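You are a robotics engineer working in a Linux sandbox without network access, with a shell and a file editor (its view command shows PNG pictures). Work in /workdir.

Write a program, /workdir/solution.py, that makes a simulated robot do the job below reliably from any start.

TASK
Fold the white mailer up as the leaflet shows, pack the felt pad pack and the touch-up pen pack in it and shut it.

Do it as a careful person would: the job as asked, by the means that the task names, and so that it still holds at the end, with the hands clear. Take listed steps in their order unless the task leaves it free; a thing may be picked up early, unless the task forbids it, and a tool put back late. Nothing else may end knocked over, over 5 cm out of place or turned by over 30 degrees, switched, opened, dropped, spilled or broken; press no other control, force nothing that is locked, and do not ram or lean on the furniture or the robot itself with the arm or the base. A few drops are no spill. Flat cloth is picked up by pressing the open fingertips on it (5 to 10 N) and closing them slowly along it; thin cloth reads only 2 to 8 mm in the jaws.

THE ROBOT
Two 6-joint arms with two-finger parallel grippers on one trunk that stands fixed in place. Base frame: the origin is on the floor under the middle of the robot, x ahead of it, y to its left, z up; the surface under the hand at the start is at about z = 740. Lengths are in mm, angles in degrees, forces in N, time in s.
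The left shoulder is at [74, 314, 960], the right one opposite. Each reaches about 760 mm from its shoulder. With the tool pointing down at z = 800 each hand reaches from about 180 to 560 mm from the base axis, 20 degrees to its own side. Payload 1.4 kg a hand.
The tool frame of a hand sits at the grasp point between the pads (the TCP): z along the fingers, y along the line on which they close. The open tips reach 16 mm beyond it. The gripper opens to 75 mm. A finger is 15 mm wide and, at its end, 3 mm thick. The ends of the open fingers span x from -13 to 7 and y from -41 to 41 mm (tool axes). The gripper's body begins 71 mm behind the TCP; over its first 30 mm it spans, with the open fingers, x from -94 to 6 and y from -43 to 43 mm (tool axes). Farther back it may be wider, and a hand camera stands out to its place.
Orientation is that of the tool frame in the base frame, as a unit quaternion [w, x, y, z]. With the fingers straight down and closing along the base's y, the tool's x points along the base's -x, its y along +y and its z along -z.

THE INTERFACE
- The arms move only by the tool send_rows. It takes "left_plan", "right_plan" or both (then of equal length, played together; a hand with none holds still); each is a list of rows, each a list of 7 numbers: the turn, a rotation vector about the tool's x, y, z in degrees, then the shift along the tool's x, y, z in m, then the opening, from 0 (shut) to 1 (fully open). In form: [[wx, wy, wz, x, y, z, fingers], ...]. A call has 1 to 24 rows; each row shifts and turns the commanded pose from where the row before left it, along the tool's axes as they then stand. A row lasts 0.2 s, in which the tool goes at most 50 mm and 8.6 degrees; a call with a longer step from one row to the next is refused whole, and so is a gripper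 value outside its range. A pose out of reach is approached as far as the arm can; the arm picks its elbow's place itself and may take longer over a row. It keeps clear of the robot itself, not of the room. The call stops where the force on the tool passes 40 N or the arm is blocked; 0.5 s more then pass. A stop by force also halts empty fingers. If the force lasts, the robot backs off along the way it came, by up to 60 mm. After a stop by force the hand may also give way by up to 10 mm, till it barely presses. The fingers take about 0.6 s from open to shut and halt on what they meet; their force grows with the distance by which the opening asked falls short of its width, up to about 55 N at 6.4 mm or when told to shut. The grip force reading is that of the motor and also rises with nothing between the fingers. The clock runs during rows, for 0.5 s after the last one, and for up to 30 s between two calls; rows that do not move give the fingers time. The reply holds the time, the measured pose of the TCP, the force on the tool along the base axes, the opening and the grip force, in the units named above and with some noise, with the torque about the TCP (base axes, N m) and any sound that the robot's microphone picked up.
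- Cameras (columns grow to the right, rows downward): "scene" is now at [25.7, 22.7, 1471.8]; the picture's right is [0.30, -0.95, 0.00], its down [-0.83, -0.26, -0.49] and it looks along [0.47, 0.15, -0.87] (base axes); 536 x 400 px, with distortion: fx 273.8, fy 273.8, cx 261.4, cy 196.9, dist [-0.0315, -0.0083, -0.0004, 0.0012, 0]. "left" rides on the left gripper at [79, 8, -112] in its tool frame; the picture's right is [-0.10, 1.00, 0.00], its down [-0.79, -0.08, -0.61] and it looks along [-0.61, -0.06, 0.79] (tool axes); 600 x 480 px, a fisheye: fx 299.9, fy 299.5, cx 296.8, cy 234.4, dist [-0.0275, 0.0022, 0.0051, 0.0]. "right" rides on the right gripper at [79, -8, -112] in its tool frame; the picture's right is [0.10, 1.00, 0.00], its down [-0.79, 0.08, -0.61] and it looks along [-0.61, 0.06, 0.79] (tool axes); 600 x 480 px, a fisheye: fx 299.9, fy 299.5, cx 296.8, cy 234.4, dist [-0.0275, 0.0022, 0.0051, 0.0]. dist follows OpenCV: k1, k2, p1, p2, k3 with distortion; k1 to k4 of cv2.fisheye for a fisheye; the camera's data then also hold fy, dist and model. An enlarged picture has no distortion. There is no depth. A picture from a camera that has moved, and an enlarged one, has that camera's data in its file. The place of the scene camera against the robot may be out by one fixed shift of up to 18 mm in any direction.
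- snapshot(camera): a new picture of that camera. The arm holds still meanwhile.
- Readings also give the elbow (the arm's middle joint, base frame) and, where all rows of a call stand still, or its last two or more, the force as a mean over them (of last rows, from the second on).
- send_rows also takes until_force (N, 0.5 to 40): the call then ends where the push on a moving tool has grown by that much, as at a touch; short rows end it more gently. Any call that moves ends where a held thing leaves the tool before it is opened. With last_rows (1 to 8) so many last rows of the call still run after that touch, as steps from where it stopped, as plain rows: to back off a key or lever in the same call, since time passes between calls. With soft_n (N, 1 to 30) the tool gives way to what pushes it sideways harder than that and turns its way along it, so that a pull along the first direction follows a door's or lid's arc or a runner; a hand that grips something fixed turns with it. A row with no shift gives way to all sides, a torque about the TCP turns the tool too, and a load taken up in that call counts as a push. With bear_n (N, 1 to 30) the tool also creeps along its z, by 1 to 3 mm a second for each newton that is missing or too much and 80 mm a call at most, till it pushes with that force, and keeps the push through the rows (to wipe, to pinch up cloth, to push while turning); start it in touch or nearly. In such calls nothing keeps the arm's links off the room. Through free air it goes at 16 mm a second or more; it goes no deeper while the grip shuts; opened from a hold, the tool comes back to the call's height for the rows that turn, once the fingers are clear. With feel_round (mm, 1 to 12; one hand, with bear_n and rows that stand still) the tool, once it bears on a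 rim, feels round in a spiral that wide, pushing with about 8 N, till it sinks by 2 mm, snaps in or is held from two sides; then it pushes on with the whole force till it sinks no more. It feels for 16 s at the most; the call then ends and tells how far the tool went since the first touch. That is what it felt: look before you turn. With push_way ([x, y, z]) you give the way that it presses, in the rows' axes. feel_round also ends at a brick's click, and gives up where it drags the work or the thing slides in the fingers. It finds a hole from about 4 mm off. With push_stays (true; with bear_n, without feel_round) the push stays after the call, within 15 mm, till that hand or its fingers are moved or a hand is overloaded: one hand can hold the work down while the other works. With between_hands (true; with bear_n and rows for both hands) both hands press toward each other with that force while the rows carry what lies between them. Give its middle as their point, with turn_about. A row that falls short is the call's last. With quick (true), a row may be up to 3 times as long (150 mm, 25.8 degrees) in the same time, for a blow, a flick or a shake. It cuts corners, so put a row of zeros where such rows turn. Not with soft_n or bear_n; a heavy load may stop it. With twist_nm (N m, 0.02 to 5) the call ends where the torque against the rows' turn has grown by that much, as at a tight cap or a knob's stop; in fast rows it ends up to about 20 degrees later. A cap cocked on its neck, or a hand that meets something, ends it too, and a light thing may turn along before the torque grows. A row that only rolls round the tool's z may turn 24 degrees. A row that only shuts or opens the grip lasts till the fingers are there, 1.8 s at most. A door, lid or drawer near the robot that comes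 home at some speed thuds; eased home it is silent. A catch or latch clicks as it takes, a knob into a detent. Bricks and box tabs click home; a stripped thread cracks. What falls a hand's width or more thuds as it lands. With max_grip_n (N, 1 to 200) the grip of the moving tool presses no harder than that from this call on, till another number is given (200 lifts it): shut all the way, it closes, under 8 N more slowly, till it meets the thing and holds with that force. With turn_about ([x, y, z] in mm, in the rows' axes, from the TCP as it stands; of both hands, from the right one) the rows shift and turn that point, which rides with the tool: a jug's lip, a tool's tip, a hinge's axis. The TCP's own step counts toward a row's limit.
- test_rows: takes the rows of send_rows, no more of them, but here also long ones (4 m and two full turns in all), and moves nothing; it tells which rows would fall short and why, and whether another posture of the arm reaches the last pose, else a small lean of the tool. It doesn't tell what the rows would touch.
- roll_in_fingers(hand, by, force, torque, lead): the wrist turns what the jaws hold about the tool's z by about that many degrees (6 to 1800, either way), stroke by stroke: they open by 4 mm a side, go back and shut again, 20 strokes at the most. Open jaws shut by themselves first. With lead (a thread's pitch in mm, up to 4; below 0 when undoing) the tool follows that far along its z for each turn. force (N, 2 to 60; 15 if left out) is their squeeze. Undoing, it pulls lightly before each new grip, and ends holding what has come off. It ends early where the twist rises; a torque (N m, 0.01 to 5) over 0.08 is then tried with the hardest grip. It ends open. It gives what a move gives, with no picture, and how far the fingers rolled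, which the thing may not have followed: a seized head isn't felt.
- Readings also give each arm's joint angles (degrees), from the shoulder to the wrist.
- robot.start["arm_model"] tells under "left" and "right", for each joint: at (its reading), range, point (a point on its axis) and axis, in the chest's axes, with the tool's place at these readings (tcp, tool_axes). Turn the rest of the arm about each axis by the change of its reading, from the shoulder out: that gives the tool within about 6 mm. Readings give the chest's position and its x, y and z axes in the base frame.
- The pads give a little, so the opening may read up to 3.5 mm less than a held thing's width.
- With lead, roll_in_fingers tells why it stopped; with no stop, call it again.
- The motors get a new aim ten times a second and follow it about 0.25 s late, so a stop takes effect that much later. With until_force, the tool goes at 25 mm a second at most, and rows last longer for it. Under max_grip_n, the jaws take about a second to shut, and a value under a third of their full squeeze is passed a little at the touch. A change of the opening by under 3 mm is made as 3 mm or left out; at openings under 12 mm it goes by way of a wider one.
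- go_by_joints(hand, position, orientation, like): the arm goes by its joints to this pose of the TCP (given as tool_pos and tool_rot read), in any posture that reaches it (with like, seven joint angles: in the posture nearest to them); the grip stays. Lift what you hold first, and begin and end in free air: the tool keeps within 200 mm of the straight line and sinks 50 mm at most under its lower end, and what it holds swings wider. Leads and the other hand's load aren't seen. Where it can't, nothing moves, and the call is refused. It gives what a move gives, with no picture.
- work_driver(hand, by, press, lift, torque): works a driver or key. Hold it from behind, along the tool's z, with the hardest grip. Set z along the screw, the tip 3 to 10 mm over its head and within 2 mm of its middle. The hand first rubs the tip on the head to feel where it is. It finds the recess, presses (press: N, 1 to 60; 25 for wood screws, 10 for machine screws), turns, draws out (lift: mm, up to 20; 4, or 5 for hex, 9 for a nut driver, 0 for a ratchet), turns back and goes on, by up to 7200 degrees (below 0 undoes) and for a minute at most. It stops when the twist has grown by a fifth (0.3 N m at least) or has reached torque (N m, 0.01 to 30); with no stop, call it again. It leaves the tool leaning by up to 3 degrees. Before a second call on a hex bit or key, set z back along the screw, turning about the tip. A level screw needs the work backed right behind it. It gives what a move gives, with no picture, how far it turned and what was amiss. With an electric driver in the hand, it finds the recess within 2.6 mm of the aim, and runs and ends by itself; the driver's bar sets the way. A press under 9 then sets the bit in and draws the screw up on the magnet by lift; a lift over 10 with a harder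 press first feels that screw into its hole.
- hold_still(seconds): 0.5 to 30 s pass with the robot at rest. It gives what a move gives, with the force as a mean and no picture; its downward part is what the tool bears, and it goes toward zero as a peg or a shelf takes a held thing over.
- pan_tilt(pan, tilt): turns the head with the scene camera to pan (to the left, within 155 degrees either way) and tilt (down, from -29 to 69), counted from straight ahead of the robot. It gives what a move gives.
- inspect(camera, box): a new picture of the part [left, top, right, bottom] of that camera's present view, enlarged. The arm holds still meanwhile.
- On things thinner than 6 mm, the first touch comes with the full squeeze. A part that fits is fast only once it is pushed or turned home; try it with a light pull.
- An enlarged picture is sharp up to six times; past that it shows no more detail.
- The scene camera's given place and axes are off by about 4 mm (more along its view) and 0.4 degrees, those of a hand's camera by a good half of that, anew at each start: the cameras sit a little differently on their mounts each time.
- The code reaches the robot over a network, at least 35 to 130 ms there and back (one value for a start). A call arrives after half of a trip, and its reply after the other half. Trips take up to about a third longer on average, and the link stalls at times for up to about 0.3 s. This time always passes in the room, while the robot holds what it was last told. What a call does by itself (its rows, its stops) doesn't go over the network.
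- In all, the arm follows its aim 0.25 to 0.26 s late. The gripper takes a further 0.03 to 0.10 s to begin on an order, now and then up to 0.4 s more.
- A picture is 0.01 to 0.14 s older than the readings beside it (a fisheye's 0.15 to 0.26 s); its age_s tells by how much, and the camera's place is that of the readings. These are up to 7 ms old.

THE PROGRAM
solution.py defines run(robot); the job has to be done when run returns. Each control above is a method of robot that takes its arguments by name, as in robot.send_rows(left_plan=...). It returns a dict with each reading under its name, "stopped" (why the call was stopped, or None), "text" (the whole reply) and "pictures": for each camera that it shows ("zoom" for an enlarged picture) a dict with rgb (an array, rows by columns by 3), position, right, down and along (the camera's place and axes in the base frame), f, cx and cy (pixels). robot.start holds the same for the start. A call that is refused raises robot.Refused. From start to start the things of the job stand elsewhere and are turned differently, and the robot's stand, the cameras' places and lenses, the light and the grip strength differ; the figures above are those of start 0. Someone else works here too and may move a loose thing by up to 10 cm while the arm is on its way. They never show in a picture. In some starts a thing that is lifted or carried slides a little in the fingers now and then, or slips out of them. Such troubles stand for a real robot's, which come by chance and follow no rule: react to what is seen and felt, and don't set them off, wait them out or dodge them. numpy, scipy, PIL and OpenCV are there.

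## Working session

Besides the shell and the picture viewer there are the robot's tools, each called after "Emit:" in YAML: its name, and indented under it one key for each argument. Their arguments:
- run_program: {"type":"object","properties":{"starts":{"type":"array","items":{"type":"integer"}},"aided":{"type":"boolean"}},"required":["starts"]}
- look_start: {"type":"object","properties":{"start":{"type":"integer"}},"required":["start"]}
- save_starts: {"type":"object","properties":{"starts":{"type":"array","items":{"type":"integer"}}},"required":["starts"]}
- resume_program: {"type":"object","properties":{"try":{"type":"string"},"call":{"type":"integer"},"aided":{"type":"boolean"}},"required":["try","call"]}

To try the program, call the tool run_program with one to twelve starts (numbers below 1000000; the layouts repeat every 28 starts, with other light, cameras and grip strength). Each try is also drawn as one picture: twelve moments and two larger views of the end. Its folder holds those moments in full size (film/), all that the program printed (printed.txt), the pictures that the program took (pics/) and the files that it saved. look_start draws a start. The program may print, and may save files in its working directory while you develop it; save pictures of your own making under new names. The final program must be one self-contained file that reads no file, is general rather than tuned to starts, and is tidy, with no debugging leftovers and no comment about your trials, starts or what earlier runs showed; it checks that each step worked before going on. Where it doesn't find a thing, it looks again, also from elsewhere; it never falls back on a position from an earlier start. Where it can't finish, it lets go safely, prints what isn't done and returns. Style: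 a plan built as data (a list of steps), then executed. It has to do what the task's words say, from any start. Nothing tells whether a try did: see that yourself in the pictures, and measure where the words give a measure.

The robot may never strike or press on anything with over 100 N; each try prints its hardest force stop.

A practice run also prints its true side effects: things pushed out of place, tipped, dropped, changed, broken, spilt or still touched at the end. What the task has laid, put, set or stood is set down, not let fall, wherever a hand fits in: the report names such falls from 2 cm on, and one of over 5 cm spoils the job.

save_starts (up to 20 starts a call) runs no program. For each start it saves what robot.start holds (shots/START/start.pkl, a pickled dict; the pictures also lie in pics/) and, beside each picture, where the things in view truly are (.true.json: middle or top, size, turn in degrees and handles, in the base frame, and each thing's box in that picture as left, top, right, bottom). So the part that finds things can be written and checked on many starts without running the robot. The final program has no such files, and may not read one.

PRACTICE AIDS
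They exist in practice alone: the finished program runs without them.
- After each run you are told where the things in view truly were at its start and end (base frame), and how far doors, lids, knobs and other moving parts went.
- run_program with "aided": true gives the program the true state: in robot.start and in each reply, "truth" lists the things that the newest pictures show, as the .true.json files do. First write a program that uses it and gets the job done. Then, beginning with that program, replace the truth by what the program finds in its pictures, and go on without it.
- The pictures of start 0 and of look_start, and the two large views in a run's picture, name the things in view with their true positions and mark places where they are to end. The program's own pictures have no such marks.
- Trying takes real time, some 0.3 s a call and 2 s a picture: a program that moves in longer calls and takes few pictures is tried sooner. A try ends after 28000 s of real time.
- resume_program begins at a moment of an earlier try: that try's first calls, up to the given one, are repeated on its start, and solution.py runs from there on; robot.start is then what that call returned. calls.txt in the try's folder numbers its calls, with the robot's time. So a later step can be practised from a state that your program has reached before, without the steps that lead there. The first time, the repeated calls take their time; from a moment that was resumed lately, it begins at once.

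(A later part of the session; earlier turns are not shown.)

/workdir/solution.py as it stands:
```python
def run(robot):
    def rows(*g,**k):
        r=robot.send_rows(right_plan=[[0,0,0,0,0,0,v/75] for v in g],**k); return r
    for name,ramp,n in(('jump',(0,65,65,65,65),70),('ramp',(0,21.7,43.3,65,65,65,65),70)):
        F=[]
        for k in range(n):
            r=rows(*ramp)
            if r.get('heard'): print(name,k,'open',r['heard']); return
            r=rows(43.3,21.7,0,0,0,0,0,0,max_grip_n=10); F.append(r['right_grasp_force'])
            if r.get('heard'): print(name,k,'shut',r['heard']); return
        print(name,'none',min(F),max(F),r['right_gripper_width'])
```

```bash
cd /workdir/dev; cat prep.py main.py
```

```text
# ---------------------------------------------------------------- the work
MIRROR = np.diag([1., -1, 1, 1])
GRASP_HEIGHT = 8
SIGHTS = [(-70, 130, 130, 50, 80, 0), (-20, 110, 90, 85, 55, 0), (-30, 100, 80, 80, 50, 70),
          (-70, 110, 80, 20, 55, 0), (-50, 110, 80, 50, 55, -60)]


def lowest(R, opening):
    """The corner of the fingertips that is lowest in this orientation."""
    corners = np.array([[x, y, TIP] for x in (-6, 6) for y in (-opening / 2, opening / 2)])
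    height = corners @ R[2]
    return corners[height < height.min() + .01].mean(0)


def grasps(pack, dip, offset=0.):
    """The two poses that take a pack by its long sides, with the fingers leaning only along it."""
    return [tips_at([*at(pack, -way * offset * X)[:2], TABLE + GRASP_HEIGHT], tool(heading(pack) + 90 - 90 * way, dip))
            for way in (1, -1)]


def carried(start, end, spin, n=7):
    """Poses from start to the place end, turned by spin about the upright on the way."""
    return [pose(start[:3, 3] + (end - start[:3, 3]) * t, rot(Z, spin * t) @ start[:3, :3])
            for t in np.linspace(0, 1, n)]


class Bench:
    """Finding the things, and bringing them to where both hands can work on them."""

    def __init__(self, robot):
        self.rig = Rig(robot)
        self.left, self.right = self.rig.left, self.rig.right
        self.eyes = self.box = self.place = self.edge = None
        self.leaflet = np.array([490., -100])
        self.packs, self.calibrations = {}, 0

    def other(self, arm):
        return self.left if arm is self.right else self.right

    def move(self, paths, **options):
        stopped = self.rig.move(paths, **options)
        if stopped:
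            raise Trouble(stopped)

    def go(self, arm, *waypoints, **options):
        self.move({arm: list(waypoints)}, **options)

    def clearance(self, arm, q):
        """How far the hand and forearm are from the leaflet in this posture."""
        T, _, points = arm.true_chain(q)
        return min(off_leaflet(self.leaflet, at(T, HAND)), off_leaflet(self.leaflet, [points[2:5].mean(0), *points[2:5]]) - 45)

    def ease(self, arm, poses):
        """The least margin to the joints' stops (degrees) and the leaflet (mm) at these poses; -1 if out of reach."""
        margins = [min(arm.margin(q), self.clearance(arm, q) - 10) for q in arm.postures(poses)]
        return min(margins) if len(margins) == len(poses) else -1

    def free_route(self, arm, goal):
        """Joint readings through which the arm gets to this pose, if need be by way of places nearer the robot."""
        drawn = [pose([min(T[0, 3], 390), T[1, 3], max(T[2, 3], 860)], T[:3, :3]) for T in (arm.goal, goal)]
        first, second, end = ([*arm.postures([T])] for T in (*drawn, goal))
        if not end:
            raise Trouble(f'the {arm.name} arm does not reach {goal[:3, 3].round()}')

        def room(route):
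            steps = [q for a, b in zip([arm.goal_q, *route], route) for q in np.linspace(a, b, 12)]
            return [min(self.clearance(arm, q), at(arm.true_chain(q)[0], HAND)[:, 2].min() - TABLE) for q in steps]
        for route in (end, second + end, first + end, first + second + end):
            rooms = room(route)
            if min(rooms) > min(30, rooms[0] - 4, rooms[-1] - 4):
                return route
        raise Trouble(f'the {arm.name} arm finds no free way')

    def travel(self, goals, **options):
        stopped = self.rig.travel({arm: self.free_route(arm, T) for arm, T in goals.items()}, **options)
        if stopped:
            raise Trouble(stopped)

    def clear_view(self, *arms, aside=420):
        self.travel({arm: pose([250, arm.side * aside, 950], DOWN) for arm in arms or (self.left, self.right)})

    def find_blank(self, level=False):
        for aside in (None, 420, 520):
            if aside:
                self.clear_view(aside=aside)
            self.box = self.eyes.blank(level)
            if self.box is not None:
                return
        raise Trouble('the flat mailer is not to be seen')

    def survey(self):
        self.clear_view()
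        self.eyes = Eyes(self.rig)
        self.find_blank(level=True)
        view = self.eyes.wide()
        self.edge = spot_table_edge(view)
        self.leaflet = spot_leaflet(view, self.box, self.edge)
        if self.leaflet is None:
            self.leaflet = np.array([2000., -2000])
        self.place = on_table(np.median([self.edge + 128, 434, self.leaflet[0] - 100]), max(20, self.leaflet[1] + 195))

    def sight(self, arm, wide=False):
        """Learn from the flat blank in the hand's camera where the hand truly is."""
        pic = self.rig.snapshot(arm)
        if not arm.sightings:
            arm.mount = fit_mount([pic], arm.mount)
        for tilt in [(0, 0, 0), *np.r_[np.eye(3), -np.eye(3)] * 5][:7 if wide else 1]:
            guess = nudge(arm.now, [0, 0, 0, *tilt])
            camera, _, count, share = fit_flat(pic, lambda x: (nudge(guess, x) @ arm.mount, self.box),
                                               np.array([8, 8, 8, 4, 4, 4.]), (40, 25, 14, 8, 4, 3, 3)[0 if wide else 3:])
            if share > .75 and count > 60:
                arm.learn(camera)
                return True
        return False

    def calibrate(self):
        """Show each hand's camera the blank from five postures."""
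        kept = {arm: (list(arm.sightings), arm.errors) for arm in (self.left, self.right)}
        blank = self.box
        middle = np.clip(blank[:3, 3], [390, -40, 0], [450, 90, FLOOR])
        self.move({arm: [OPENING] for arm in kept})
        for x, y, z, azimuth, dip, roll in SIGHTS:
            self.travel({arm: pose(middle + [x, arm.side * y, z], tool(-arm.side * azimuth, dip, -arm.side * roll))
                         for arm in kept})
            self.move({arm: [None] for arm in kept}, rest=1)
            for arm in kept:
                self.sight(arm, wide=len(arm.sightings) < 4)
        self.clear_view()
        self.find_blank()
        shift = np.abs(at(self.box, EDGE_POINT) - at(blank, EDGE_POINT)).max()
        if shift > 2 or any(len(arm.sightings) < len(old) + 4 for arm, (old, _) in kept.items()):
            for arm in kept:
                (arm.sightings, arm.errors), arm.local = kept[arm], np.zeros(6)
            raise Trouble('the hand cameras did not see the mailer lying still')
        self.calibrations += 1

    def find_pack(self, name, arm):
        pack = spot_pack(self.eyes.wide(), name)
        for aside in (420, 520, 320):
            if pack is None:
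                self.clear_view(aside=aside)
                pack = spot_pack(self.eyes.wide(), name)
            for each in (arm, self.other(arm)):
                if pack is None:
                    pack = self.pack_in_hand_view(each, name)
        if pack is None:
            raise Trouble(f'the {name} is not to be seen')
        self.packs[name] = pack
        return pack

    def pack_in_hand_view(self, arm, name):
        pic = self.rig.snapshot(arm)
        return spot_pack(View(pic, arm.now @ arm.mount), name)

    def best_way(self, arm, ways):
        """Of these lists of poses, the first that stays well off the joints' stops and the leaflet, or the best."""
        best = (3, None)
        for way in ways:
            ease = self.ease(arm, [raised(way[0], 70), *way, raised(way[-1], 70)])
            best = max(best, (ease, way), key=lambda option: option[0])
            if ease > 18:
                break
        return best[1]

    def pull_in(self, arm, pack):
        """Draw a pack that lies too far off toward the shoulder, with the fingertips on its top."""
        away = unit((pack[:3, 3] - arm.points[0]) * [1, 1, 0])
        R = tool(np.degrees(np.arctan2(away[1], away[0])), 46)
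        T = tips_at([*pack[:2, 3], TABLE + 17], R, lowest(R, 0))
        self.travel({arm: nudge(T, [*away[:2] * -40, 70, 0, 0, 0])})
        self.go(arm, (raised(T, 25), 16))
        near = pose(-away * 90) @ T
        self.go(arm, T, [0, 0, -5], (near, list(-2 * away - 5 * Z)), [0, 0, 0], raised(near, 70), speed=8)

    def take(self, arm, name, ways):
        """Grip a pack. ways(pack) lists ways to carry it, each beginning with a grasp; the one chosen is returned."""
        pack, width = self.find_pack(name, arm), PACKS[name][1]
        for _ in range(6):
            way = self.best_way(arm, ways(pack))
            if way is None:
                self.pull_in(arm, pack)
                seen = None
            else:
                self.travel({arm: raised(way[0], 70)})
                self.go(arm, OPENING, rest=1)
                seen = self.pack_in_hand_view(arm, name)
            if seen is None:
                self.clear_view(arm)
                pack = self.find_pack(name, arm)
                continue
            swing = wrap(2 * (heading(seen) - heading(pack))) / 2
            if np.linalg.norm(gap(pack, seen)[0]) < 15 and abs(swing) < 8:
                break
            pack = seen
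        else:
            raise Trouble(f'the {name} cannot be reached')
        self.log('seen %s' % np.r_[gap(pack, seen)[0][:2], swing])
        grasp = slid(pack, [*gap(pack, seen)[0][:2], swing]) @ inv(pack) @ way[0]
        self.go(arm, (raised(grasp, 30), min(OPENING, width + 26)), grasp, speed=8, rest=1)
        self.go(arm, 0, rest=5, max_grip_n=10)
        self.log('gripped')
        if abs(arm.width - width) > 6:
            self.release(arm, OPENING)
            raise Trouble(f'the fingers missed the {name}')
        return [grasp, *way[1:]]

    def carry(self, arm, name, *poses, speed=14):
        self.go(arm, *poses, speed=speed, spin=5, rest=1, carrying=True)
        if arm.width < PACKS[name][1] - 6:
            raise Trouble(f'the {name} slipped out of the fingers')

    def release(self, arm, opening, height=70):
        self.go(arm, [0, 0, 0], opening, rest=3)
        self.go(arm, raised(arm.goal, height), speed=10, max_grip_n=200)

    def parked(self, name):
        """Whether a pack lies clear of the room that the hands and the mailer need, and within easy reach."""
        if name not in self.packs:
            return False
        x, y, _ = at(self.packs[name], CUBE * PACKS[name]).T
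        return np.abs(y - self.place[1, 3]).min() > 335 and x.mean() < 500

    def park(self, name, arm):
        """Set a pack aside, carrying it just over the table."""
        self.find_pack(name, arm)
        if self.parked(name):
            return
        beyond = max(arm.side * self.place[1, 3] + 405, (at(self.box, EDGE_POINT)[:, 1] * arm.side).max() + 65)
        spot = np.array([self.place[0, 3] - 20, arm.side * min(beyond, 485), 0])

        def ways(pack):
            for spin, dip in itertools.product((0, 35, -35, 70, -70), (90, 75, 60)):
                for grasp in grasps(pack, dip):
                    yield carried(grasp, spot + grasp[:3, 3] * Z + rot(Z, spin) @ gap(pack, grasp)[0] * (X + Y), spin)
        way = self.take(arm, name, ways)
        self.carry(arm, name, *[raised(T, 14) for T in way])
        self.carry(arm, name, (way[-1], [0, 0, -2]), speed=4)
        self.log('down')
        self.release(arm, min(OPENING, PACKS[name][1] + 20))
        self.clear_view(arm)
        self.find_pack(name, arm)

    def shove(self, paths):
        """Skim the fingertips over the table, a step at a time, and lift them as soon as one of them sticks."""
        stopped = self.rig.move({arm: [raised(path[0], 8), (path[0], [0, 0, -1.5])] for arm, path in paths.items()}, speed=8)
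        for k in range(1, len(paths[self.left])):
            if stopped or any(np.linalg.norm(at(arm.goal, END) - at(arm.now, END)) > 9 for arm in paths):
                break
            ways = {arm: unit(gap(*path[k - 1:k + 1])[0]) for arm, path in paths.items()}
            stopped = self.rig.move({arm: [(paths[arm][k], list(.8 * ways[arm] - 1.5 * Z))] for arm in paths}, speed=7)
        self.log('stroke %d of %d' % (k, len(paths[self.left]) - 1))
        back = {arm: pose(at(arm.now, END) - at(arm.goal, END) - 3 * unit(gap(*path[k - 1:k + 1])[0])) @ arm.goal for arm, path in paths.items()}
        self.rig.move({arm: [([0, 0, 0], raised(T, 4)), raised(T, 60)] for arm, T in back.items()}, speed=14)

    def in_place(self):
        d, w = gap(self.box, self.place)
        return np.linalg.norm(d) < 9 and abs(w[2]) < 2.5

    def slide_blank(self):
        """Slide and turn the flat blank to its place between a fingertip of each hand, stroke by stroke."""
        pusher = Pusher((self.left, self.right), self.edge, self.leaflet, self.packs)
        for _ in range(24):
            self.find_blank()
            if self.in_place():
                return
            paths, blank = pusher.plan(self.box, self.place), self.box
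            self.travel({arm: raised(path[0], 50) for arm, path in paths.items()})
            self.move({arm: [0] for arm in paths})
            if not any([self.sight(arm) for arm in paths]):
                self.find_blank()
                if np.abs(at(self.box, EDGE_POINT) - at(blank, EDGE_POINT)).max() > 8:
                    continue
                self.travel({arm: raised(path[0], 50) for arm, path in paths.items()})
            self.shove(paths)
        raise Trouble('the mailer does not follow the fingers')


# ---------------------------------------------------------------- the plan
# loose: the angles at which the creases that a step works on may stand after it. done: the check of its result.
Step = collections.namedtuple('Step', 'title action arguments done loose', defaults=[{}])
TRIES = 6


def fold(title, action, arguments, crease, least, span):
    return Step(title, action, arguments, lambda job: job.folds[crease] >= least, {crease: range(*span, 3)})


def park(name, hand):
    return Step(f'lay the {name} aside', Job.park, (name, hand), lambda job: job.parked(name))


def pack(name, hand):
    return Step(f'pack the {name}', Job.pack_in, (name, hand), lambda job: name in job.packed)


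def spread(side):
    return Step(f'bend the {side} wing back', Job.spread_wing, (side,), lambda job: job.folds[side + ' wing'] < 6,
                {side + ' wing': range(-30, 40, 3)})


def side_wall(side):
    outer, top, inner = (f'{side} {name}' for name in ('outer', 'top', 'inner'))
    return [Step(f'lift the {side} flap', Job.lift_flap, (side,), lambda job: job.flap_height(side) > 14,
                 {top: range(0, 50, 6), inner: range(0, 40, 8), outer: range(0, 20, 6)}),
            Step(f'roll the {side} flap over', Job.roll_flap, (side,), lambda job: side in job.locked,
                 {outer: range(0, 91, 9), top: range(0, 91, 16), inner: range(0, 101, 20)})]


PLAN = [
    Step('find the mailer', Job.survey, (), lambda job: job.place is not None),
    Step('calibrate the arms', Job.calibrate, (), lambda job: job.calibrations > 0),
    park('felt pad pack', 'right'),
    park('pen pack', 'left'),
    Step('slide the mailer between the hands', Job.slide_blank, (), Job.in_place),
    Step('calibrate the arms there', Job.calibrate, (), lambda job: job.calibrations > 1),
    Step('raise the front wall', Job.raise_front, ('right',), lambda job: job.folds['front'] >= 30,
         {'front': range(0, 120, 5), 'back': range(0, 50, 10), 'floor': range(0, 45, 10)}),
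    fold('fold the front wall up', Job.push_front, ('right',), 'front', 78, (20, 120)),
    fold('raise the back wall', Job.push_back, ('side of floor', 98), 'back', 44, (10, 110)),
    fold('fold the back wall up', Job.push_back, ('flap', 158), 'back', 78, (10, 110)),
    *map(spread, HANDS),
    *[fold(f'fold the {side} {wall} ear in', Job.fold_ear, (side, wall), f'{side} {wall} ear', 86, (-30, 120))
      for side in HANDS for wall in ('front', 'back')],
    fold('square the front wall', Job.square_wall, ('left', 'front'), 'front', 83, (55, 110)),
    fold('square the back wall', Job.square_wall, ('left', 'back'), 'back', 84, (55, 110)),
    *side_wall('right'),
    *side_wall('left'),
    pack('felt pad pack', 'right'),
    pack('pen pack', 'left'),
    fold('fold the tuck in', Job.fold_tuck, ('right',), 'tuck', 68, (-10, 120)),
    fold('fold the right wing in', Job.fold_wing, ('right',), 'right wing', 83, (-20, 120)),
    fold('fold the left wing in', Job.fold_wing, ('left',), 'left wing', 83, (-20, 120)),
    Step('shut the lid', Job.shut_lid, ('left',), Job.is_shut, {'lid': range(-4, 95, 4), 'tuck': range(45, 111, 8)}),
]


def carry_out(job, step):
    """Do a step, and again if need be, till its result is seen. Tells whether it was."""
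    job.loose = step.loose
    for job.tries in range(TRIES):
        if step.done(job):
            return True
        job.log('== %s try %d' % (step.title, job.tries))
        try:
            step.action(job, *[job.rig.arms.get(word, word) for word in step.arguments])
            if step.loose:
                job.look()
        except (Trouble, job.rig.robot.Refused) as trouble:
            print(f'{step.title}: {trouble}')
            job.log('trouble %s' % trouble)
            with contextlib.suppress(Trouble, job.rig.robot.Refused):
                job.recover()
    return step.done(job)


def run(robot):
    job = Job(robot)
    for k, step in enumerate(PLAN):
        if not carry_out(job, step):
            print('Not done:', '; '.join(later.title for later in PLAN[k:]))
            break
    else:
        print('The mailer is folded, packed and shut.')
    with contextlib.suppress(Trouble, robot.Refused):
        job.recover()
        job.clear_view()
```

```bash
cd /workdir/dev; cat see.py push.py; cat mk.py aided.py
```

```text
# ---------------------------------------------------------------- seeing
TABLE = 740.0
FLOOR = TABLE + 1.4
CUBE = np.array(list(itertools.product((-.5, .5), repeat=3)))
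PACKS = {'felt pad pack': np.array([75., 45, 17]), 'pen pack': np.array([115., 28, 17])}


def on_table(x, y, yaw=0., z=FLOOR):
    return pose([x, y, z], rot(Z, yaw))


def heading(T):
    return np.degrees(np.arctan2(T[1, 0], T[0, 0]))


def slid(T, v):
    """Pose T shifted by v[:2] and turned by v[2] on the table."""
    return nudge(T, [v[0], v[1], 0, 0, 0, v[2]])


class View:
    """A picture, with its colours measured against those of the table top."""

    def __init__(self, pic, camera, wood=None):
        self.pic, self.camera = pic, camera
        rgb = cv2.GaussianBlur(pic['rgb'].astype('f4'), (0, 0), .7)
        r, g, b = rgb.reshape(-1, 3)[::7].T
        self.wood = np.median(rgb.reshape(-1, 3)[::7][(r > 90) & (b < .72 * r) & (g > .66 * r)], 0) if wood is None else wood
        self.r, self.g, self.b = np.moveaxis(rgb / self.wood, -1, 0)
        self.white = np.clip((self.b - 1.25) / .45, 0, 1)

    def pixels(self, P):
        return project(self.pic, self.camera, P)

    def faces(self, lit=False):
        """How much each pixel looks like a white face of the card, or only like a well lit one, from 0 to 1."""
        blue = self.b - self.r
        around, red = (cv2.morphologyEx(image, cv2.MORPH_CLOSE, np.ones((7, 7))) for image in (blue, self.r))
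        signs = [(around / np.maximum(red * red, .2) - .08) / .2, blue / np.maximum(around, .05) * 1.25 - .1, (red - .35) / .3]
        return np.prod(np.clip(signs[:2 + lit], 0, 1), 0)

    def grey(self):
        """The ratio of blue to red in things without colour."""
        return np.median((self.b / (self.r + .01))[self.b > 1.3 * self.r + .02])

    def tint(self, name):
        """How much each pixel looks like this pack, from 0 to 1: its top and sides, and its colour alone."""
        green = (self.g + .03) / (self.r + .03)
        if name == 'pen pack':
            return (np.clip((.98 - green) / .2, 0, 1),) * 2
        body = np.clip((green - 1.04) / .24, 0, 1) * np.clip((1.15 - self.r) / .25, 0, 1)
        return body, body * np.clip(cv2.GaussianBlur(self.b - self.grey() * self.r, (0, 0), 2) / .08, 0, 1)

    def from_above(self, image, z, step, x=(130, 870), y=(-560, 560)):
        """The image as a map of the level z: rows run along x, columns along y."""
        x, y = np.arange(*x, step), np.arange(*y, step)
        uv = self.pixels(np.stack(np.broadcast_arrays(x[:, None], y, z), -1)).astype('f4')
        return cv2.remap(image.astype('f4'), uv[..., 0], uv[..., 1], cv2.INTER_LINEAR), x, y


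def best_match(chart, x, y, shape, yaws, margin):
    """Where on a chart the polygons shape(yaw) are filled best, with the least of anything around them."""
    step, best = x[1] - x[0], (-np.inf, None)
    half = int((max(np.hypot(*p.T).max() for yaw in yaws for p in shape(yaw)) + margin) / step) + 1
    chart = cv2.copyMakeBorder(chart, half, half, half, half, cv2.BORDER_CONSTANT, value=0)
    for yaw in yaws:
        body = np.zeros((2 * half + 1,) * 2, 'f4')
        for p in shape(yaw):
            cv2.fillPoly(body, [((p / step + half)[:, ::-1] * 16).astype('i4')], 1, shift=4)
        rim = cv2.dilate(body, np.ones((int(margin / step) * 2 + 1,) * 2)) - body
        score = (cv2.matchTemplate(chart, body / body.sum(), cv2.TM_CCORR)
                 - cv2.matchTemplate(np.abs(chart), rim / rim.sum(), cv2.TM_CCORR))
        i, j = np.unravel_index(score.argmax(), score.shape)
        if score[i, j] > best[0]:
            best = score[i, j], (x[i], y[j], yaw)
    return best


def spot_blank(view):
    """Rough pose of the flat blank anywhere on the table, or None."""
    def outline(yaw):
        return [panel[3] @ rot(Z, yaw)[:2, :2].T for panel in PANELS.values()]
    score, place = best_match(*view.from_above(view.white, TABLE + CARD, 4.), outline, range(0, 360, 3), 16)
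    return on_table(*place) if score > .55 else None


def spot_pack(view, name):
    """Pose of a pack that lies anywhere on the table, or None."""
    size, (body, colour) = PACKS[name], view.tint(name)
    corners, middle = CUBE * size, TABLE + size[2] / 2

    def silhouette(yaw, slant=np.zeros(2)):
        P = corners @ rot(Z, yaw).T
        return [cv2.convexHull((P[:, :2] + P[:, 2:] * slant).astype('f4'))[:, 0]]

    def filled(tint, step, *window):
        chart, x, y = view.from_above(tint, middle, step, *window)
        chart = cv2.morphologyEx(chart, cv2.MORPH_CLOSE, np.ones((int(8 / step) * 2 + 1,) * 2))
        return chart - .6 * (1 - chart) * view.from_above(view.white, middle, step, *window)[0], x, y
    score, (x, y, yaw) = best_match(*filled(colour, 3.), silhouette, range(0, 180, 6), 15)
    if score < .5:
        return None
    slant = ([x, y] - view.camera[:2, 3]) / (view.camera[2, 3] - middle)
    score, place = best_match(*filled(body, .7, (x - 90, x + 90), (y - 90, y + 90)), lambda a: silhouette(a, slant),
                              yaw + np.arange(-12, 12.1, 1.5), 9)
    return on_table(*place, middle) if score > .55 else None


def spot_packed(view, box, name):
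    """The outline of what shows of a pack in the tray, in the mailer's frame, or None."""
    length, width, height = PACKS[name]
    colour = view.tint(name)[0] > .7 if name == 'pen pack' else view.b > 1.45 * view.grey() * (view.r + .02)
    x, y = np.arange(-45, 75.), np.arange(-90, 91.)
    uv = view.pixels(at(box, np.stack(np.broadcast_arrays(x[:, None], y, CARD / 2 + height), -1))).astype('f4')
    chart = cv2.remap(colour.astype('u1'), uv[..., 0], uv[..., 1], cv2.INTER_NEAREST)
    chart = cv2.morphologyEx(cv2.morphologyEx(chart, cv2.MORPH_CLOSE, np.ones((5, 5))), cv2.MORPH_OPEN, np.ones((4, 4)))
    if chart.sum() < .15 * length * width:
        return None
    outline = max(cv2.findContours(chart, cv2.RETR_EXTERNAL, cv2.CHAIN_APPROX_NONE)[0], key=cv2.contourArea)
    return outline[:, 0, ::-1] + [x[0], y[0]]


def spot_table_edge(view):
    """How far ahead of the robot the table top begins."""
    chart, x, y = view.from_above(view.r * (view.b < 1.25 * view.r), TABLE, 2.)
    level = np.percentile(chart[:, np.abs(y) < 480], 70, axis=1)
    top = level > .85 * np.median(level[(x > 360) & (x < 460)])
    return x[np.argmax(np.convolve(top, np.ones(25), 'valid') == 25)]


def spot_leaflet(view, blank, edge):
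    """The near left corner of the leaflet's stand, or None."""
    chart, x, y = view.from_above((view.b > 1.3) & (view.b > 1.45 * view.r), TABLE, 3.)
    chart = (chart > .5) & (x[:, None] > edge + 150) & (x[:, None] < edge + 500) & (y < 100) & (y > -400)
    covered = np.zeros(chart.shape, 'u1')
    for panel in PANELS.values():
        outline = at(blank, np.c_[panel[3], np.zeros(len(panel[3]))])[:, :2]
        cv2.fillPoly(covered, [((outline - [x[0], y[0]]) / 3)[:, ::-1].round().astype('i4')], 1)
    chart = cv2.morphologyEx(chart.astype('u1'), cv2.MORPH_CLOSE, np.ones((3, 3))) > cv2.dilate(covered, np.ones((7, 7)))
    _, labels, stats, _ = cv2.connectedComponentsWithStats(cv2.morphologyEx(chart.astype('u1'), cv2.MORPH_OPEN, np.ones((5, 5))))
    if len(stats) < 2 or stats[1:, 4].max() < 600:
        return None
    i, j = np.nonzero(labels == 1 + stats[1:, 4].argmax())
    near = np.percentile(x[i], 1)
    return np.array([near, np.percentile(y[j][x[i] < near + 50], 99.5)])


# ---------------------------------------------------------------- pushing the flat blank about
HAND = np.array([(x, y, z) for y in (-1, 1) for x, y, z in ((0, 41 * y, 16), (-30, 62 * y, -56), (-94, 50 * y, -60),
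                                                            (105, 22 * y, -112), (-44, 30 * y, -195))])
# Places on the cut edges with room for a fingertip, and the way in which it pushes there.
RIMS = np.array([[(x, s * y), (u, s * v)] for s in (1, -1) for x, y, u, v in (
    (47.5, 185, -1, 0), (-47.5, 185, 1, 0), (30, 213, 0, -1), (-25, 213, 0, -1), (-77, 136.6, 0, -1),
    (77, 136.6, 0, -1), (-109.4, 72, 1, 0), (-109.4, 30, 1, 0), (169, 130.3, 0, -1), (193, 106, -.94, -.33),
    (144, 124, .55, -.83), (228, 77, 0, -1), (259.8, 35, -1, 0))]) @ np.eye(2, 3)
HUB, GYRATION = np.array([38., 0, 0]), 130.  # the middle of the blank's weight, and how far that spreads


def tips_at(point, R, spot=END):
    return pose(point - R @ spot, R)


def raised(T, height):
    return pose([0, 0, height]) @ T


def off_leaflet(leaflet, points):
    """The least distance of these points from the leaflet, which leans back from its near left corner."""
    x, y, z = np.moveaxis(np.asarray(points), -1, 0)
    ahead, beside = leaflet[0] + .5 * (z - TABLE) - x, y - leaflet[1]
    return np.where((ahead > 0) & (beside > 0), np.hypot(ahead, beside), np.maximum(ahead, beside)).min(-1)


def twist_between(A, B):
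    """The slide (mm) and turn (mm at the radius of gyration) of the blank's hub from pose A to pose B."""
    T = inv(A @ pose(HUB)) @ B @ pose(HUB)
    return np.array([*T[:2, 3], np.radians(heading(T)) * GYRATION])


def push_misfits(twist):
    """For each two places on the edge, how far pushes there fall short of moving the blank this way."""
    cones = [[(*f[:2], np.cross(point - HUB, f)[2] / GYRATION) for f in push + np.cross([[0, 0, -.5], [0, 0, .5]], push)]
             for point, push in RIMS]
    misfit = np.ones((len(RIMS),) * 2)
    for i, j in itertools.combinations(range(len(RIMS)), 2):
        line = unit(RIMS[j, 0] - RIMS[i, 0])
        if min(line @ RIMS[i, 1], -line @ RIMS[j, 1]) < .65:  # else the two fingers would jam the card
            misfit[i, j] = misfit[j, i] = nnls(np.r_[np.array(cones[i] + cones[j]).T, .06 * np.eye(4)],
                                               np.r_[unit(twist), 0, 0, 0, 0])[1]
    return misfit


class Pusher:
    """Plans strokes in which a flat-lying fingertip of each hand pushes the blank by its edges."""
    STEP, STEPS = 8., 20

    def __init__(self, arms, edge, leaflet, packs):
        self.arms, self.edge, self.leaflet, self.packs = arms, edge, leaflet, packs
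        twists = [unit(t) * self.STEP for t in itertools.product((-1, 0, 1), (-1, 0, 1), (-2, -1, 0, 1, 2))
                  if any(t) and (any(t[:2]) or abs(t[2]) < 2)]
        self.routes = np.array([self.route(twist, self.STEPS) for twist in twists])
        self.misfits = np.array([push_misfits(twist) for twist in twists])
        self.turns = {arm: [tool(-azimuth * arm.side, 38, -90 * arm.side) for azimuth in (40, 60, 80, 100)] for arm in arms}
        self.charts = {arm: [self.chart(arm, R) for R in self.turns[arm]] for arm in arms}

    def route(self, twist, n):
        """The blank's poses, from the one that it has, after each of n steps by this twist."""
        step = pose(HUB) @ on_table(*twist[:2], np.degrees(twist[2] / GYRATION), 0) @ pose(-HUB)
        return np.array([np.linalg.matrix_power(step, min(k, n)) for k in range(self.STEPS + 1)])

    def chart(self, arm, R):
        """Where on the table, in cells of 5 mm, the fingertip can lie in this orientation."""
        tips = np.stack(np.broadcast_arrays(*np.ogrid[0:900:5, -600:600:5], TABLE), -1)
        hand = tips[..., None, :] + (HAND - END) @ R.T
        x, y, _ = np.moveaxis(tips + R @ [-44, 0, -182] - arm.points[0], -1, 0)
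        reach, swing = np.hypot(x, y), arm.side * wrap(np.degrees(np.arctan2(R[1, 2], R[0, 2]) - np.arctan2(y, x)))
        return ((reach > 250) & (reach < np.interp(swing, [-120, -60, -20], [455, 530, 555])) & (swing > -120) & (swing < 25)
                & (tips[..., 0] > self.edge + 8) & (hand[..., 0].min(-1) > 168) & (off_leaflet(self.leaflet, hand) > 20))

    def room(self, blanks):
        """How far the blank in these poses is from the leaflet, the packs, the robot and the table's edge."""
        outline = np.einsum('...ij,nj->...ni', blanks[..., :3, :3], EDGE_POINT[::6]) + blanks[..., None, :3, 3]
        packs = [(np.abs(at(inv(T), outline)[..., :2]) - PACKS[name][:2] / 2).max(-1).min(-1) for name, T in self.packs.items()]
        return np.min([off_leaflet(self.leaflet, outline), *packs, outline[..., 0].min(-1) - 110,
                       (blanks @ [*HUB, 1])[..., 0] - self.edge - 60], axis=0)

    def tips(self, routes, R):
        """Where the fingertip is when it touches each place on the edge, led by where it is first set down."""
        points, ways = (np.einsum('...ij,nj->...ni', routes[..., :3, :3], RIMS[:, k]) for k in (0, 1))
        ahead = ways @ unit(R[:, 2] * (X + Y))
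        tips = points + routes[..., None, :3, 3] + Z - ways * (6 * np.abs(ways @ R[:, 0]) + .5 * ahead)[..., None]
        return np.concatenate([(tips - 12 * ways)[:, :1], tips], 1), np.concatenate([ahead[:, :1], ahead], 1) > -.2

    def strokes(self, blank, goal, enough):
        """For each way to move the blank: its poses, how well it is pushed, and each hand's orientation and places."""
        routes, misfits, twist = blank @ self.routes, self.misfits, twist_between(blank, goal)
        n = int(np.linalg.norm(twist) / self.STEP) + 1
        if n <= self.STEPS and abs(twist[2]) < GYRATION:
            twist = np.r_[(rot(Z, -np.degrees(twist[2] / GYRATION) * (n - 1) / n / 2) @ (twist * (X + Y)))[:2], twist[2]]
            routes, misfits = np.r_[routes, [blank @ self.route(twist / n, n)]], np.r_[misfits, [push_misfits(twist)]]
        hands, m = [], np.arange(len(routes))[:, None]
        for arm in self.arms:
            tips, free = map(np.array, zip(*(self.tips(routes, R) for R in self.turns[arm])))
            cells = np.clip(((tips[..., :2] + [0, 600]) / 5).round().astype(int), 0, [179, 239])
            free &= [chart[cell[..., 0], cell[..., 1]] for chart, cell in zip(self.charts[arm], cells)]
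            turn_ = free.cumprod(2).sum(2).argmax(0)
            pick = turn_, m, slice(None), np.arange(len(RIMS))
            hands.append((turn_, tips[pick], free[pick]))
        (_, left, left_free), (_, right, right_free) = hands
        free = left_free[:, :, None] & right_free[:, None] & (left[:, :, None, :, 1] > right[:, None, :, :, 1] + 50)
        free[..., 1:] &= (self.room(routes) > enough)[:, None, None]
        steps = (np.logical_and.accumulate(free, -1).sum(-1) - 2) * (misfits < .25)
        for k, score in enumerate(steps * (1 - misfits) ** 3):
            pair = np.unravel_index(score.argmax(), score.shape)
            if steps[k][pair] > 0:
                yield routes[k, :steps[k][pair] + 1], misfits[k][pair], {
                    arm: (self.turns[arm][turn_[k, i]], tips[k, i]) for arm, (turn_, tips, _), i in zip(self.arms, hands, pair)}

    def plan(self, blank, goal):
        """Each hand's poses for the first of the fewest strokes that lead the blank to the goal."""
        def left_over(T):
            return np.linalg.norm(twist_between(T, goal))
        enough = min(25, self.room(blank) - 2, self.room(goal) - 2)
        queue, seen, best = [(0, 0, 0, blank, None)], set(), (np.inf, None)
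        count = itertools.count(1)
        while queue and len(seen) < 150 and best[0] > 3:
            _, _, cost, T, first = heapq.heappop(queue)
            cell = tuple(np.round(twist_between(goal, T) / 20))
            if first:
                best = min(best, (left_over(T), first), key=lambda option: option[0])
            if cell in seen or best[0] <= 3:
                continue
            seen.add(cell)
            for route, misfit, hands in self.strokes(T, goal, enough):
                for n in {len(route) - 1, 1 + int(np.argmin([left_over(end) for end in route[1:]]))}:
                    stroke = first or {arm: [tips_at(tip, R) for tip in tips[:n + 2]] for arm, (R, tips) in hands.items()}
                    spent, rest = cost + 1 + 3 * misfit + n / 40, left_over(route[n])
                    heapq.heappush(queue, (spent + (rest > 3) + rest / 40, next(count), spent, route[n], stroke))
        if best[1] is None:
            raise Trouble('the mailer lies out of reach')
        return best[1]
"""mk.py [run number] [first step] [last step] [state]: build the aided practice program"""
import sys,glob,base64,zlib,pickle
a=sys.argv[1:]; run=a[0] if a else '-'; first=int(a[1]) if len(a)>1 else 0; last=int(a[2]) if len(a)>2 else 99
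st=''
if run!='-':
    f=glob.glob(f'/workdir/runs/0{run.replace(".","_start")}{"" if "." in run else "_*"}/state{a[3] if len(a)>3 else first}.pkl')[0]; raw=open(f,'rb').read(); st=base64.b64encode(zlib.compress(raw)).decode(); print(f.split('/')[-2],'call',pickle.loads(raw)['calls'])
s=''.join(open(f'/workdir/dev/{n}.py').read() for n in('geo','arm','flat','see','track','dbg','push','prep','ops','main','aided'))+f'STATE={st!r}; FIRST={first}; LAST={last}; VERBOSE=False; PICS=True\n'
open('/workdir/solution.py','w').write(s); compile(s,'s','exec')


# ================================================================ practice only: the truth is logged, never used
DATA,LOG,SEEN=[],[],{}
def _record(job,tag):
    r=job.rig.reply; th=truth(r); job.true_folds.update({k:t['now'] for k,t in th.items() if 'now' in t}); job.true=true_box(r,job.true)
    DATA.append(dict(call=job.rig.calls,step=job.step,tag=tag,folds=dict(job.true_folds),seen=[k for k in th if k in PANELS],box=job.gauge@job.true,prior=(job.box,dict(job.folds)),levelling=job.eyes.levelling,wood=job.eyes.whole.wood,
        arms={n:(a.true_chain(a.q),a.width) for n,a in job.rig.arms.items()},packs={k:(t['centre'],t['yaw'],t.get('tilt')) for k,t in th.items() if k[-4:]=='pack'},gauge=job.gauge,slack=job.slack(),loose=job.asked))
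    pickle.dump(DATA,open('data.pkl','wb'))
_zoom=Eyes.zoom
def _zoomed(self,*a,**k):
    v=_zoom(self,*a,**k)
    if AIDED and JOB.step>5: _record(JOB,JOB.tag)
    return v
Eyes.zoom=_zoomed
def _log(self,tag,pic=False):
    if tag[:2]=='==':
        LOG.append(f'{tag} ({self.step}) call {self.rig.calls}')
        if self.tries: print('again',self.step)
        return
    if isinstance(pic,Arm):
        a=pic; pic=False; N=inv(self.box)@a.now; w=a.width/2
        tag+=f" tips {at(N,[6,w,TIP]).round(1)} {at(N,[6,-w,TIP]).round(1)} F{a.force.round()}"
        if VERBOSE: self.rig.snapshot(a)
    if (pic and PICS or tag[:7]=='trouble') and self.step>5:
        self.tag=tag; self.eyes.zoom(np.concatenate([at(T,o[1,:,:3]) for T,o in zip(panel_poses(self.box,{**self.folds,**self.true_folds}).values(),FACES)]))
    o=' '.join(f"{a.name[0]}{at(inv(self.box)@a.now,END).round().astype(int)}w{a.width:.0f}" for a in self.rig.moved if at(a.now,END)[2]<920 and self.box is not None)
    LOG.append(f"  {self.rig.calls} {tag}: {news(self)} | {o}"); open('log.txt','w').write('\n'.join(LOG))
def news(self):
    now=fine(self.rig.reply).split(); seen=SEEN.copy(); SEEN.update({re.match('[a-z]+=|.',w).group():w for w in now})
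    return ' '.join(w for w in now if w not in seen.values())
_play=Rig.play
def _played(self,plans,**k):
    self.moved=list(plans); return _play(self,plans,**k)
Rig.play=_played
def short(k): return ''.join(w[0] for w in k.split()) if ' ' in k else k
def brief(f): return ' '.join(f"{short(k)}={v:.0f}" for k,v in f.items() if abs(v)>1.5)
_look=Job.look
def _looked(self,**loose):
    self.tag,self.asked='look',loose or self.loose; free=[*self.slack(),*self.asked]; _look(self,**loose); o=''
    if AIDED:
        d,w=gap(self.gauge@self.true,self.box); bad=[k for k in free if k in DATA[-1]['seen'] and abs(self.folds[k]-self.true_folds[k])>{'front':3,'back':4,'lid':8,'outer':5,'top':99,'inner':99,'tuck':25}.get(k.split()[-1],9)]
        if bad or np.abs(d).max()>3.5 or abs(w[2])>1.2: o=f" OFF {np.r_[d[:2],w[2]]} "+' '.join(f'{short(k)}={self.true_folds[k]:.0f}' for k in bad)
    LOG.append(f'  {self.rig.calls} look {self.box[:2,3]} {heading(self.box):.1f} q{self.eyes.agreement:.2f} {brief({k:self.folds[k] for k in free})}{o}')
Job.log,Job.look,Job.tag,Job.asked=_log,_looked,'',{}
_find=Bench.find_blank
def _found(self,level=False):
    _find(self,level)
    if AIDED: self.true=true_box(self.rig.reply); self.gauge=self.box@inv(self.true)
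    LOG.append(f'  blank {self.box[:2,3]} {heading(self.box):.1f}')
Bench.find_blank=_found
_pack=Bench.find_pack
def _packed(self,n,a):
    T=_pack(self,n,a); LOG.append(f'  {n} {T[:2,3]} {heading(T):.0f}'); return T
Bench.find_pack=_packed
_sight=Bench.sight
def _sighted(self,a,**k):
    self.rig.settle(); N=a.now; ok=_sight(self,a,**k); LOG.append(f'  sight {a.name} {ok} {gap(N,a.now)[0]} {gap(N,a.now)[1]}'); return ok
Bench.sight=_sighted
_call=Rig.call
def _counted(self,c,**k):
    self.calls+=1; r=_call(self,c,**k)
    extra={k for k in set(r)-KNOWN if not any(w in k for w in('stops so far','stopped in','joints allow','mean force','times; it','taken'))}
    if extra or r.get('stopped'): LOG.append(f"    {self.calls} {({k:str(r[k])[:80] for k in extra})} {r.get('stopped')}")
    return r
KNOWN={h+k for h in HANDS for k in('_tool_pos','_tool_rot','_force','_moment','_gripper_width','_grasp_force','_joint angles','_elbow')}|{'time','text','stopped','pictures','truth','chest position','chest axes','head pan, tilt'}
Rig.call=_counted; Rig.calls=0; Rig.moved=[]
def dump(job):
    e=job.eyes
    return {'arms':{n:a.__dict__ for n,a in job.rig.arms.items()},'job':{k:v for k,v in job.__dict__.items() if k not in('rig','left','right','eyes','holds')},
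            'holds':{a.name:v for a,v in job.holds.items()},'eyes':e and ({k:v for k,v in e.whole.pic.items() if k!='rgb'},e.levelling,e.whole.wood,(e.scenery*15).round().astype('u1')),'calls':job.rig.calls}
def restore(robot,st):
    job=Job.__new__(Job); rig=job.rig=Rig.__new__(Rig); rig.robot=robot; rig.reply=robot.start; rig.arms={}; rig.heard=set(); rig.moved=[]
    for n,d in st['arms'].items(): rig.arms[n]=Arm.__new__(Arm); rig.arms[n].__dict__.update(d)
    job.left=rig.left=rig.arms['left']; job.right=rig.right=rig.arms['right']; job.__dict__.update(st['job']); rig.calls=st['calls']
    job.holds={a:st.get('holds',{}).get(n) for n,a in rig.arms.items()}
    e=job.eyes=Eyes.__new__(Eyes); pic,e.levelling,wood,sc=st['eyes']; e.scenery=sc/np.float32(15); e.rig=rig; e.whole=e.view({**pic,'rgb':np.full((400,536,3),200,'u1')},wood)
    return job
def run(robot):
    global JOB,AIDED
    AIDED='truth' in robot.start
    if STATE: job=restore(robot,pickle.loads(zlib.decompress(base64.b64decode(STATE))))
    else: job=Job(robot); job.true_folds={}
    JOB=job
    try:
        for k,step in list(enumerate(PLAN))[FIRST:LAST]:
            pickle.dump(dump(job),open(f'state{k}.pkl','wb')); job.step=k
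            if not carry_out(job,step): print('NOT DONE',k,step.title); break
            if k==0: LOG.append(f'  edge {job.edge} leaflet {job.leaflet} place {job.place[:2,3]}')
        else: pickle.dump(dump(job),open(f'state{k+1}.pkl','wb'))
    finally: open('log.txt','w').write('\n'.join(LOG))
    print('end call',job.rig.calls,'looks off:',sum('OFF' in l for l in LOG),brief(job.true_folds or job.folds))
```

```bash
cd /workdir/runs; ls | tail -12; grep -n 'crack' -r */log.txt | head; sed -n 1,60p 093_start11/log.txt | grep -v 'sight' | cut -c1-200 | head -40; sed -n 36,42p 093_start11/calls.txt | cut -c1-420
```

```text
089_start4
090_start7
091_start4
092_start2
092_start7
092_start8
092_start9
093_start10
093_start11
093_start12
093_start13
094_start11
068_start10/log.txt:1:== 6 crack_back ['right'] call 212
068_start10/log.txt:89:    394 {'heard': 'crack'} None
093_start11/log.txt:22:    40 {'heard': 'crack'} None
== find the mailer try 0 (0) call 0
  blank [437.3  23. ] 26.0
  edge 242.0 leaflet [ 595. -116.] place [434.  79.]
== calibrate the arms try 0 (1) call 6
  blank [437.3  23. ] 26.0
== lay the felt pad pack aside try 0 (2) call 30
  felt pad pack [ 438.6 -255.8] 78
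  felt pad pack [ 438.6 -255.8] 78
  35 seen [-0.7  0.7  0. ]: @454,28,741 y26 t0 | r[-121 -252   76]w75
  37 gripped:  | r[-121 -251    8]w44
  39 down:  | r[-175 -303    8]w44
    40 {'heard': 'crack'} None
  felt pad pack [ 413.2 -324.8] 76
== lay the pen pack aside try 0 (3) call 43
  pen pack [561.6 397.3] 62
  pen pack [562.3 398. ] 62
  48 seen [1.6 0.2 0. ]:  | l[276 282  77]w75
  50 gripped:  | l[278 281   7]w27
  52 down:  | l[178 424  11]w27
  pen pack [414.4 481.8] 62
== slide the mailer between the hands try 0 (4) call 56
  blank [437.3  23. ] 26.0
  73 stroke 10 of 10: @440,71,742 y8 | l[205 102   1]w0 r[-109  -40    3]w0
  blank [423.  66.] 8.9
  86 stroke 5 of 5: @454,81,742 y0 | l[-10 202   0]w0 r[ -89 -117    0]w0
  blank [436.8  75.9] 0.7
== calibrate the arms there try 0 (5) call 89
  blank [436.8  75.9] 0.7
== raise the front wall try 0 (6) call 113
  118 held:  | l[ 96 -13  -3]w0
  119 look [436.3  76.3] 0.6 q0.86 
  121 pushed tips [-102.4  -52.9   -1.7] [-28.  -53.6   7.2] F[-6.  2.  5.]: @454,80,742 y1 | r[-65 -48   5]w75
  125 edge tips [-102.8  -52.2    9.5] [-28.4 -52.2  18.6] F[-6. -2. -2.]: back=4 @454,80,745 t4 | r[-66 -47  17]w75
  127 V: back=24 front=6 @459,80,763 t24 | r[-50 -48  76]w75
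  129 off: back=6 @454,80,747 t6 | r[-79 -39  35]w75
36 44.8 s send_rows
37 48.7 s send_rows
38 50.9 s send_rows
39 52.5 s send_rows
40 54.7 s send_rows
41 56.8 s send_rows
42 59.4 s send_rows
```

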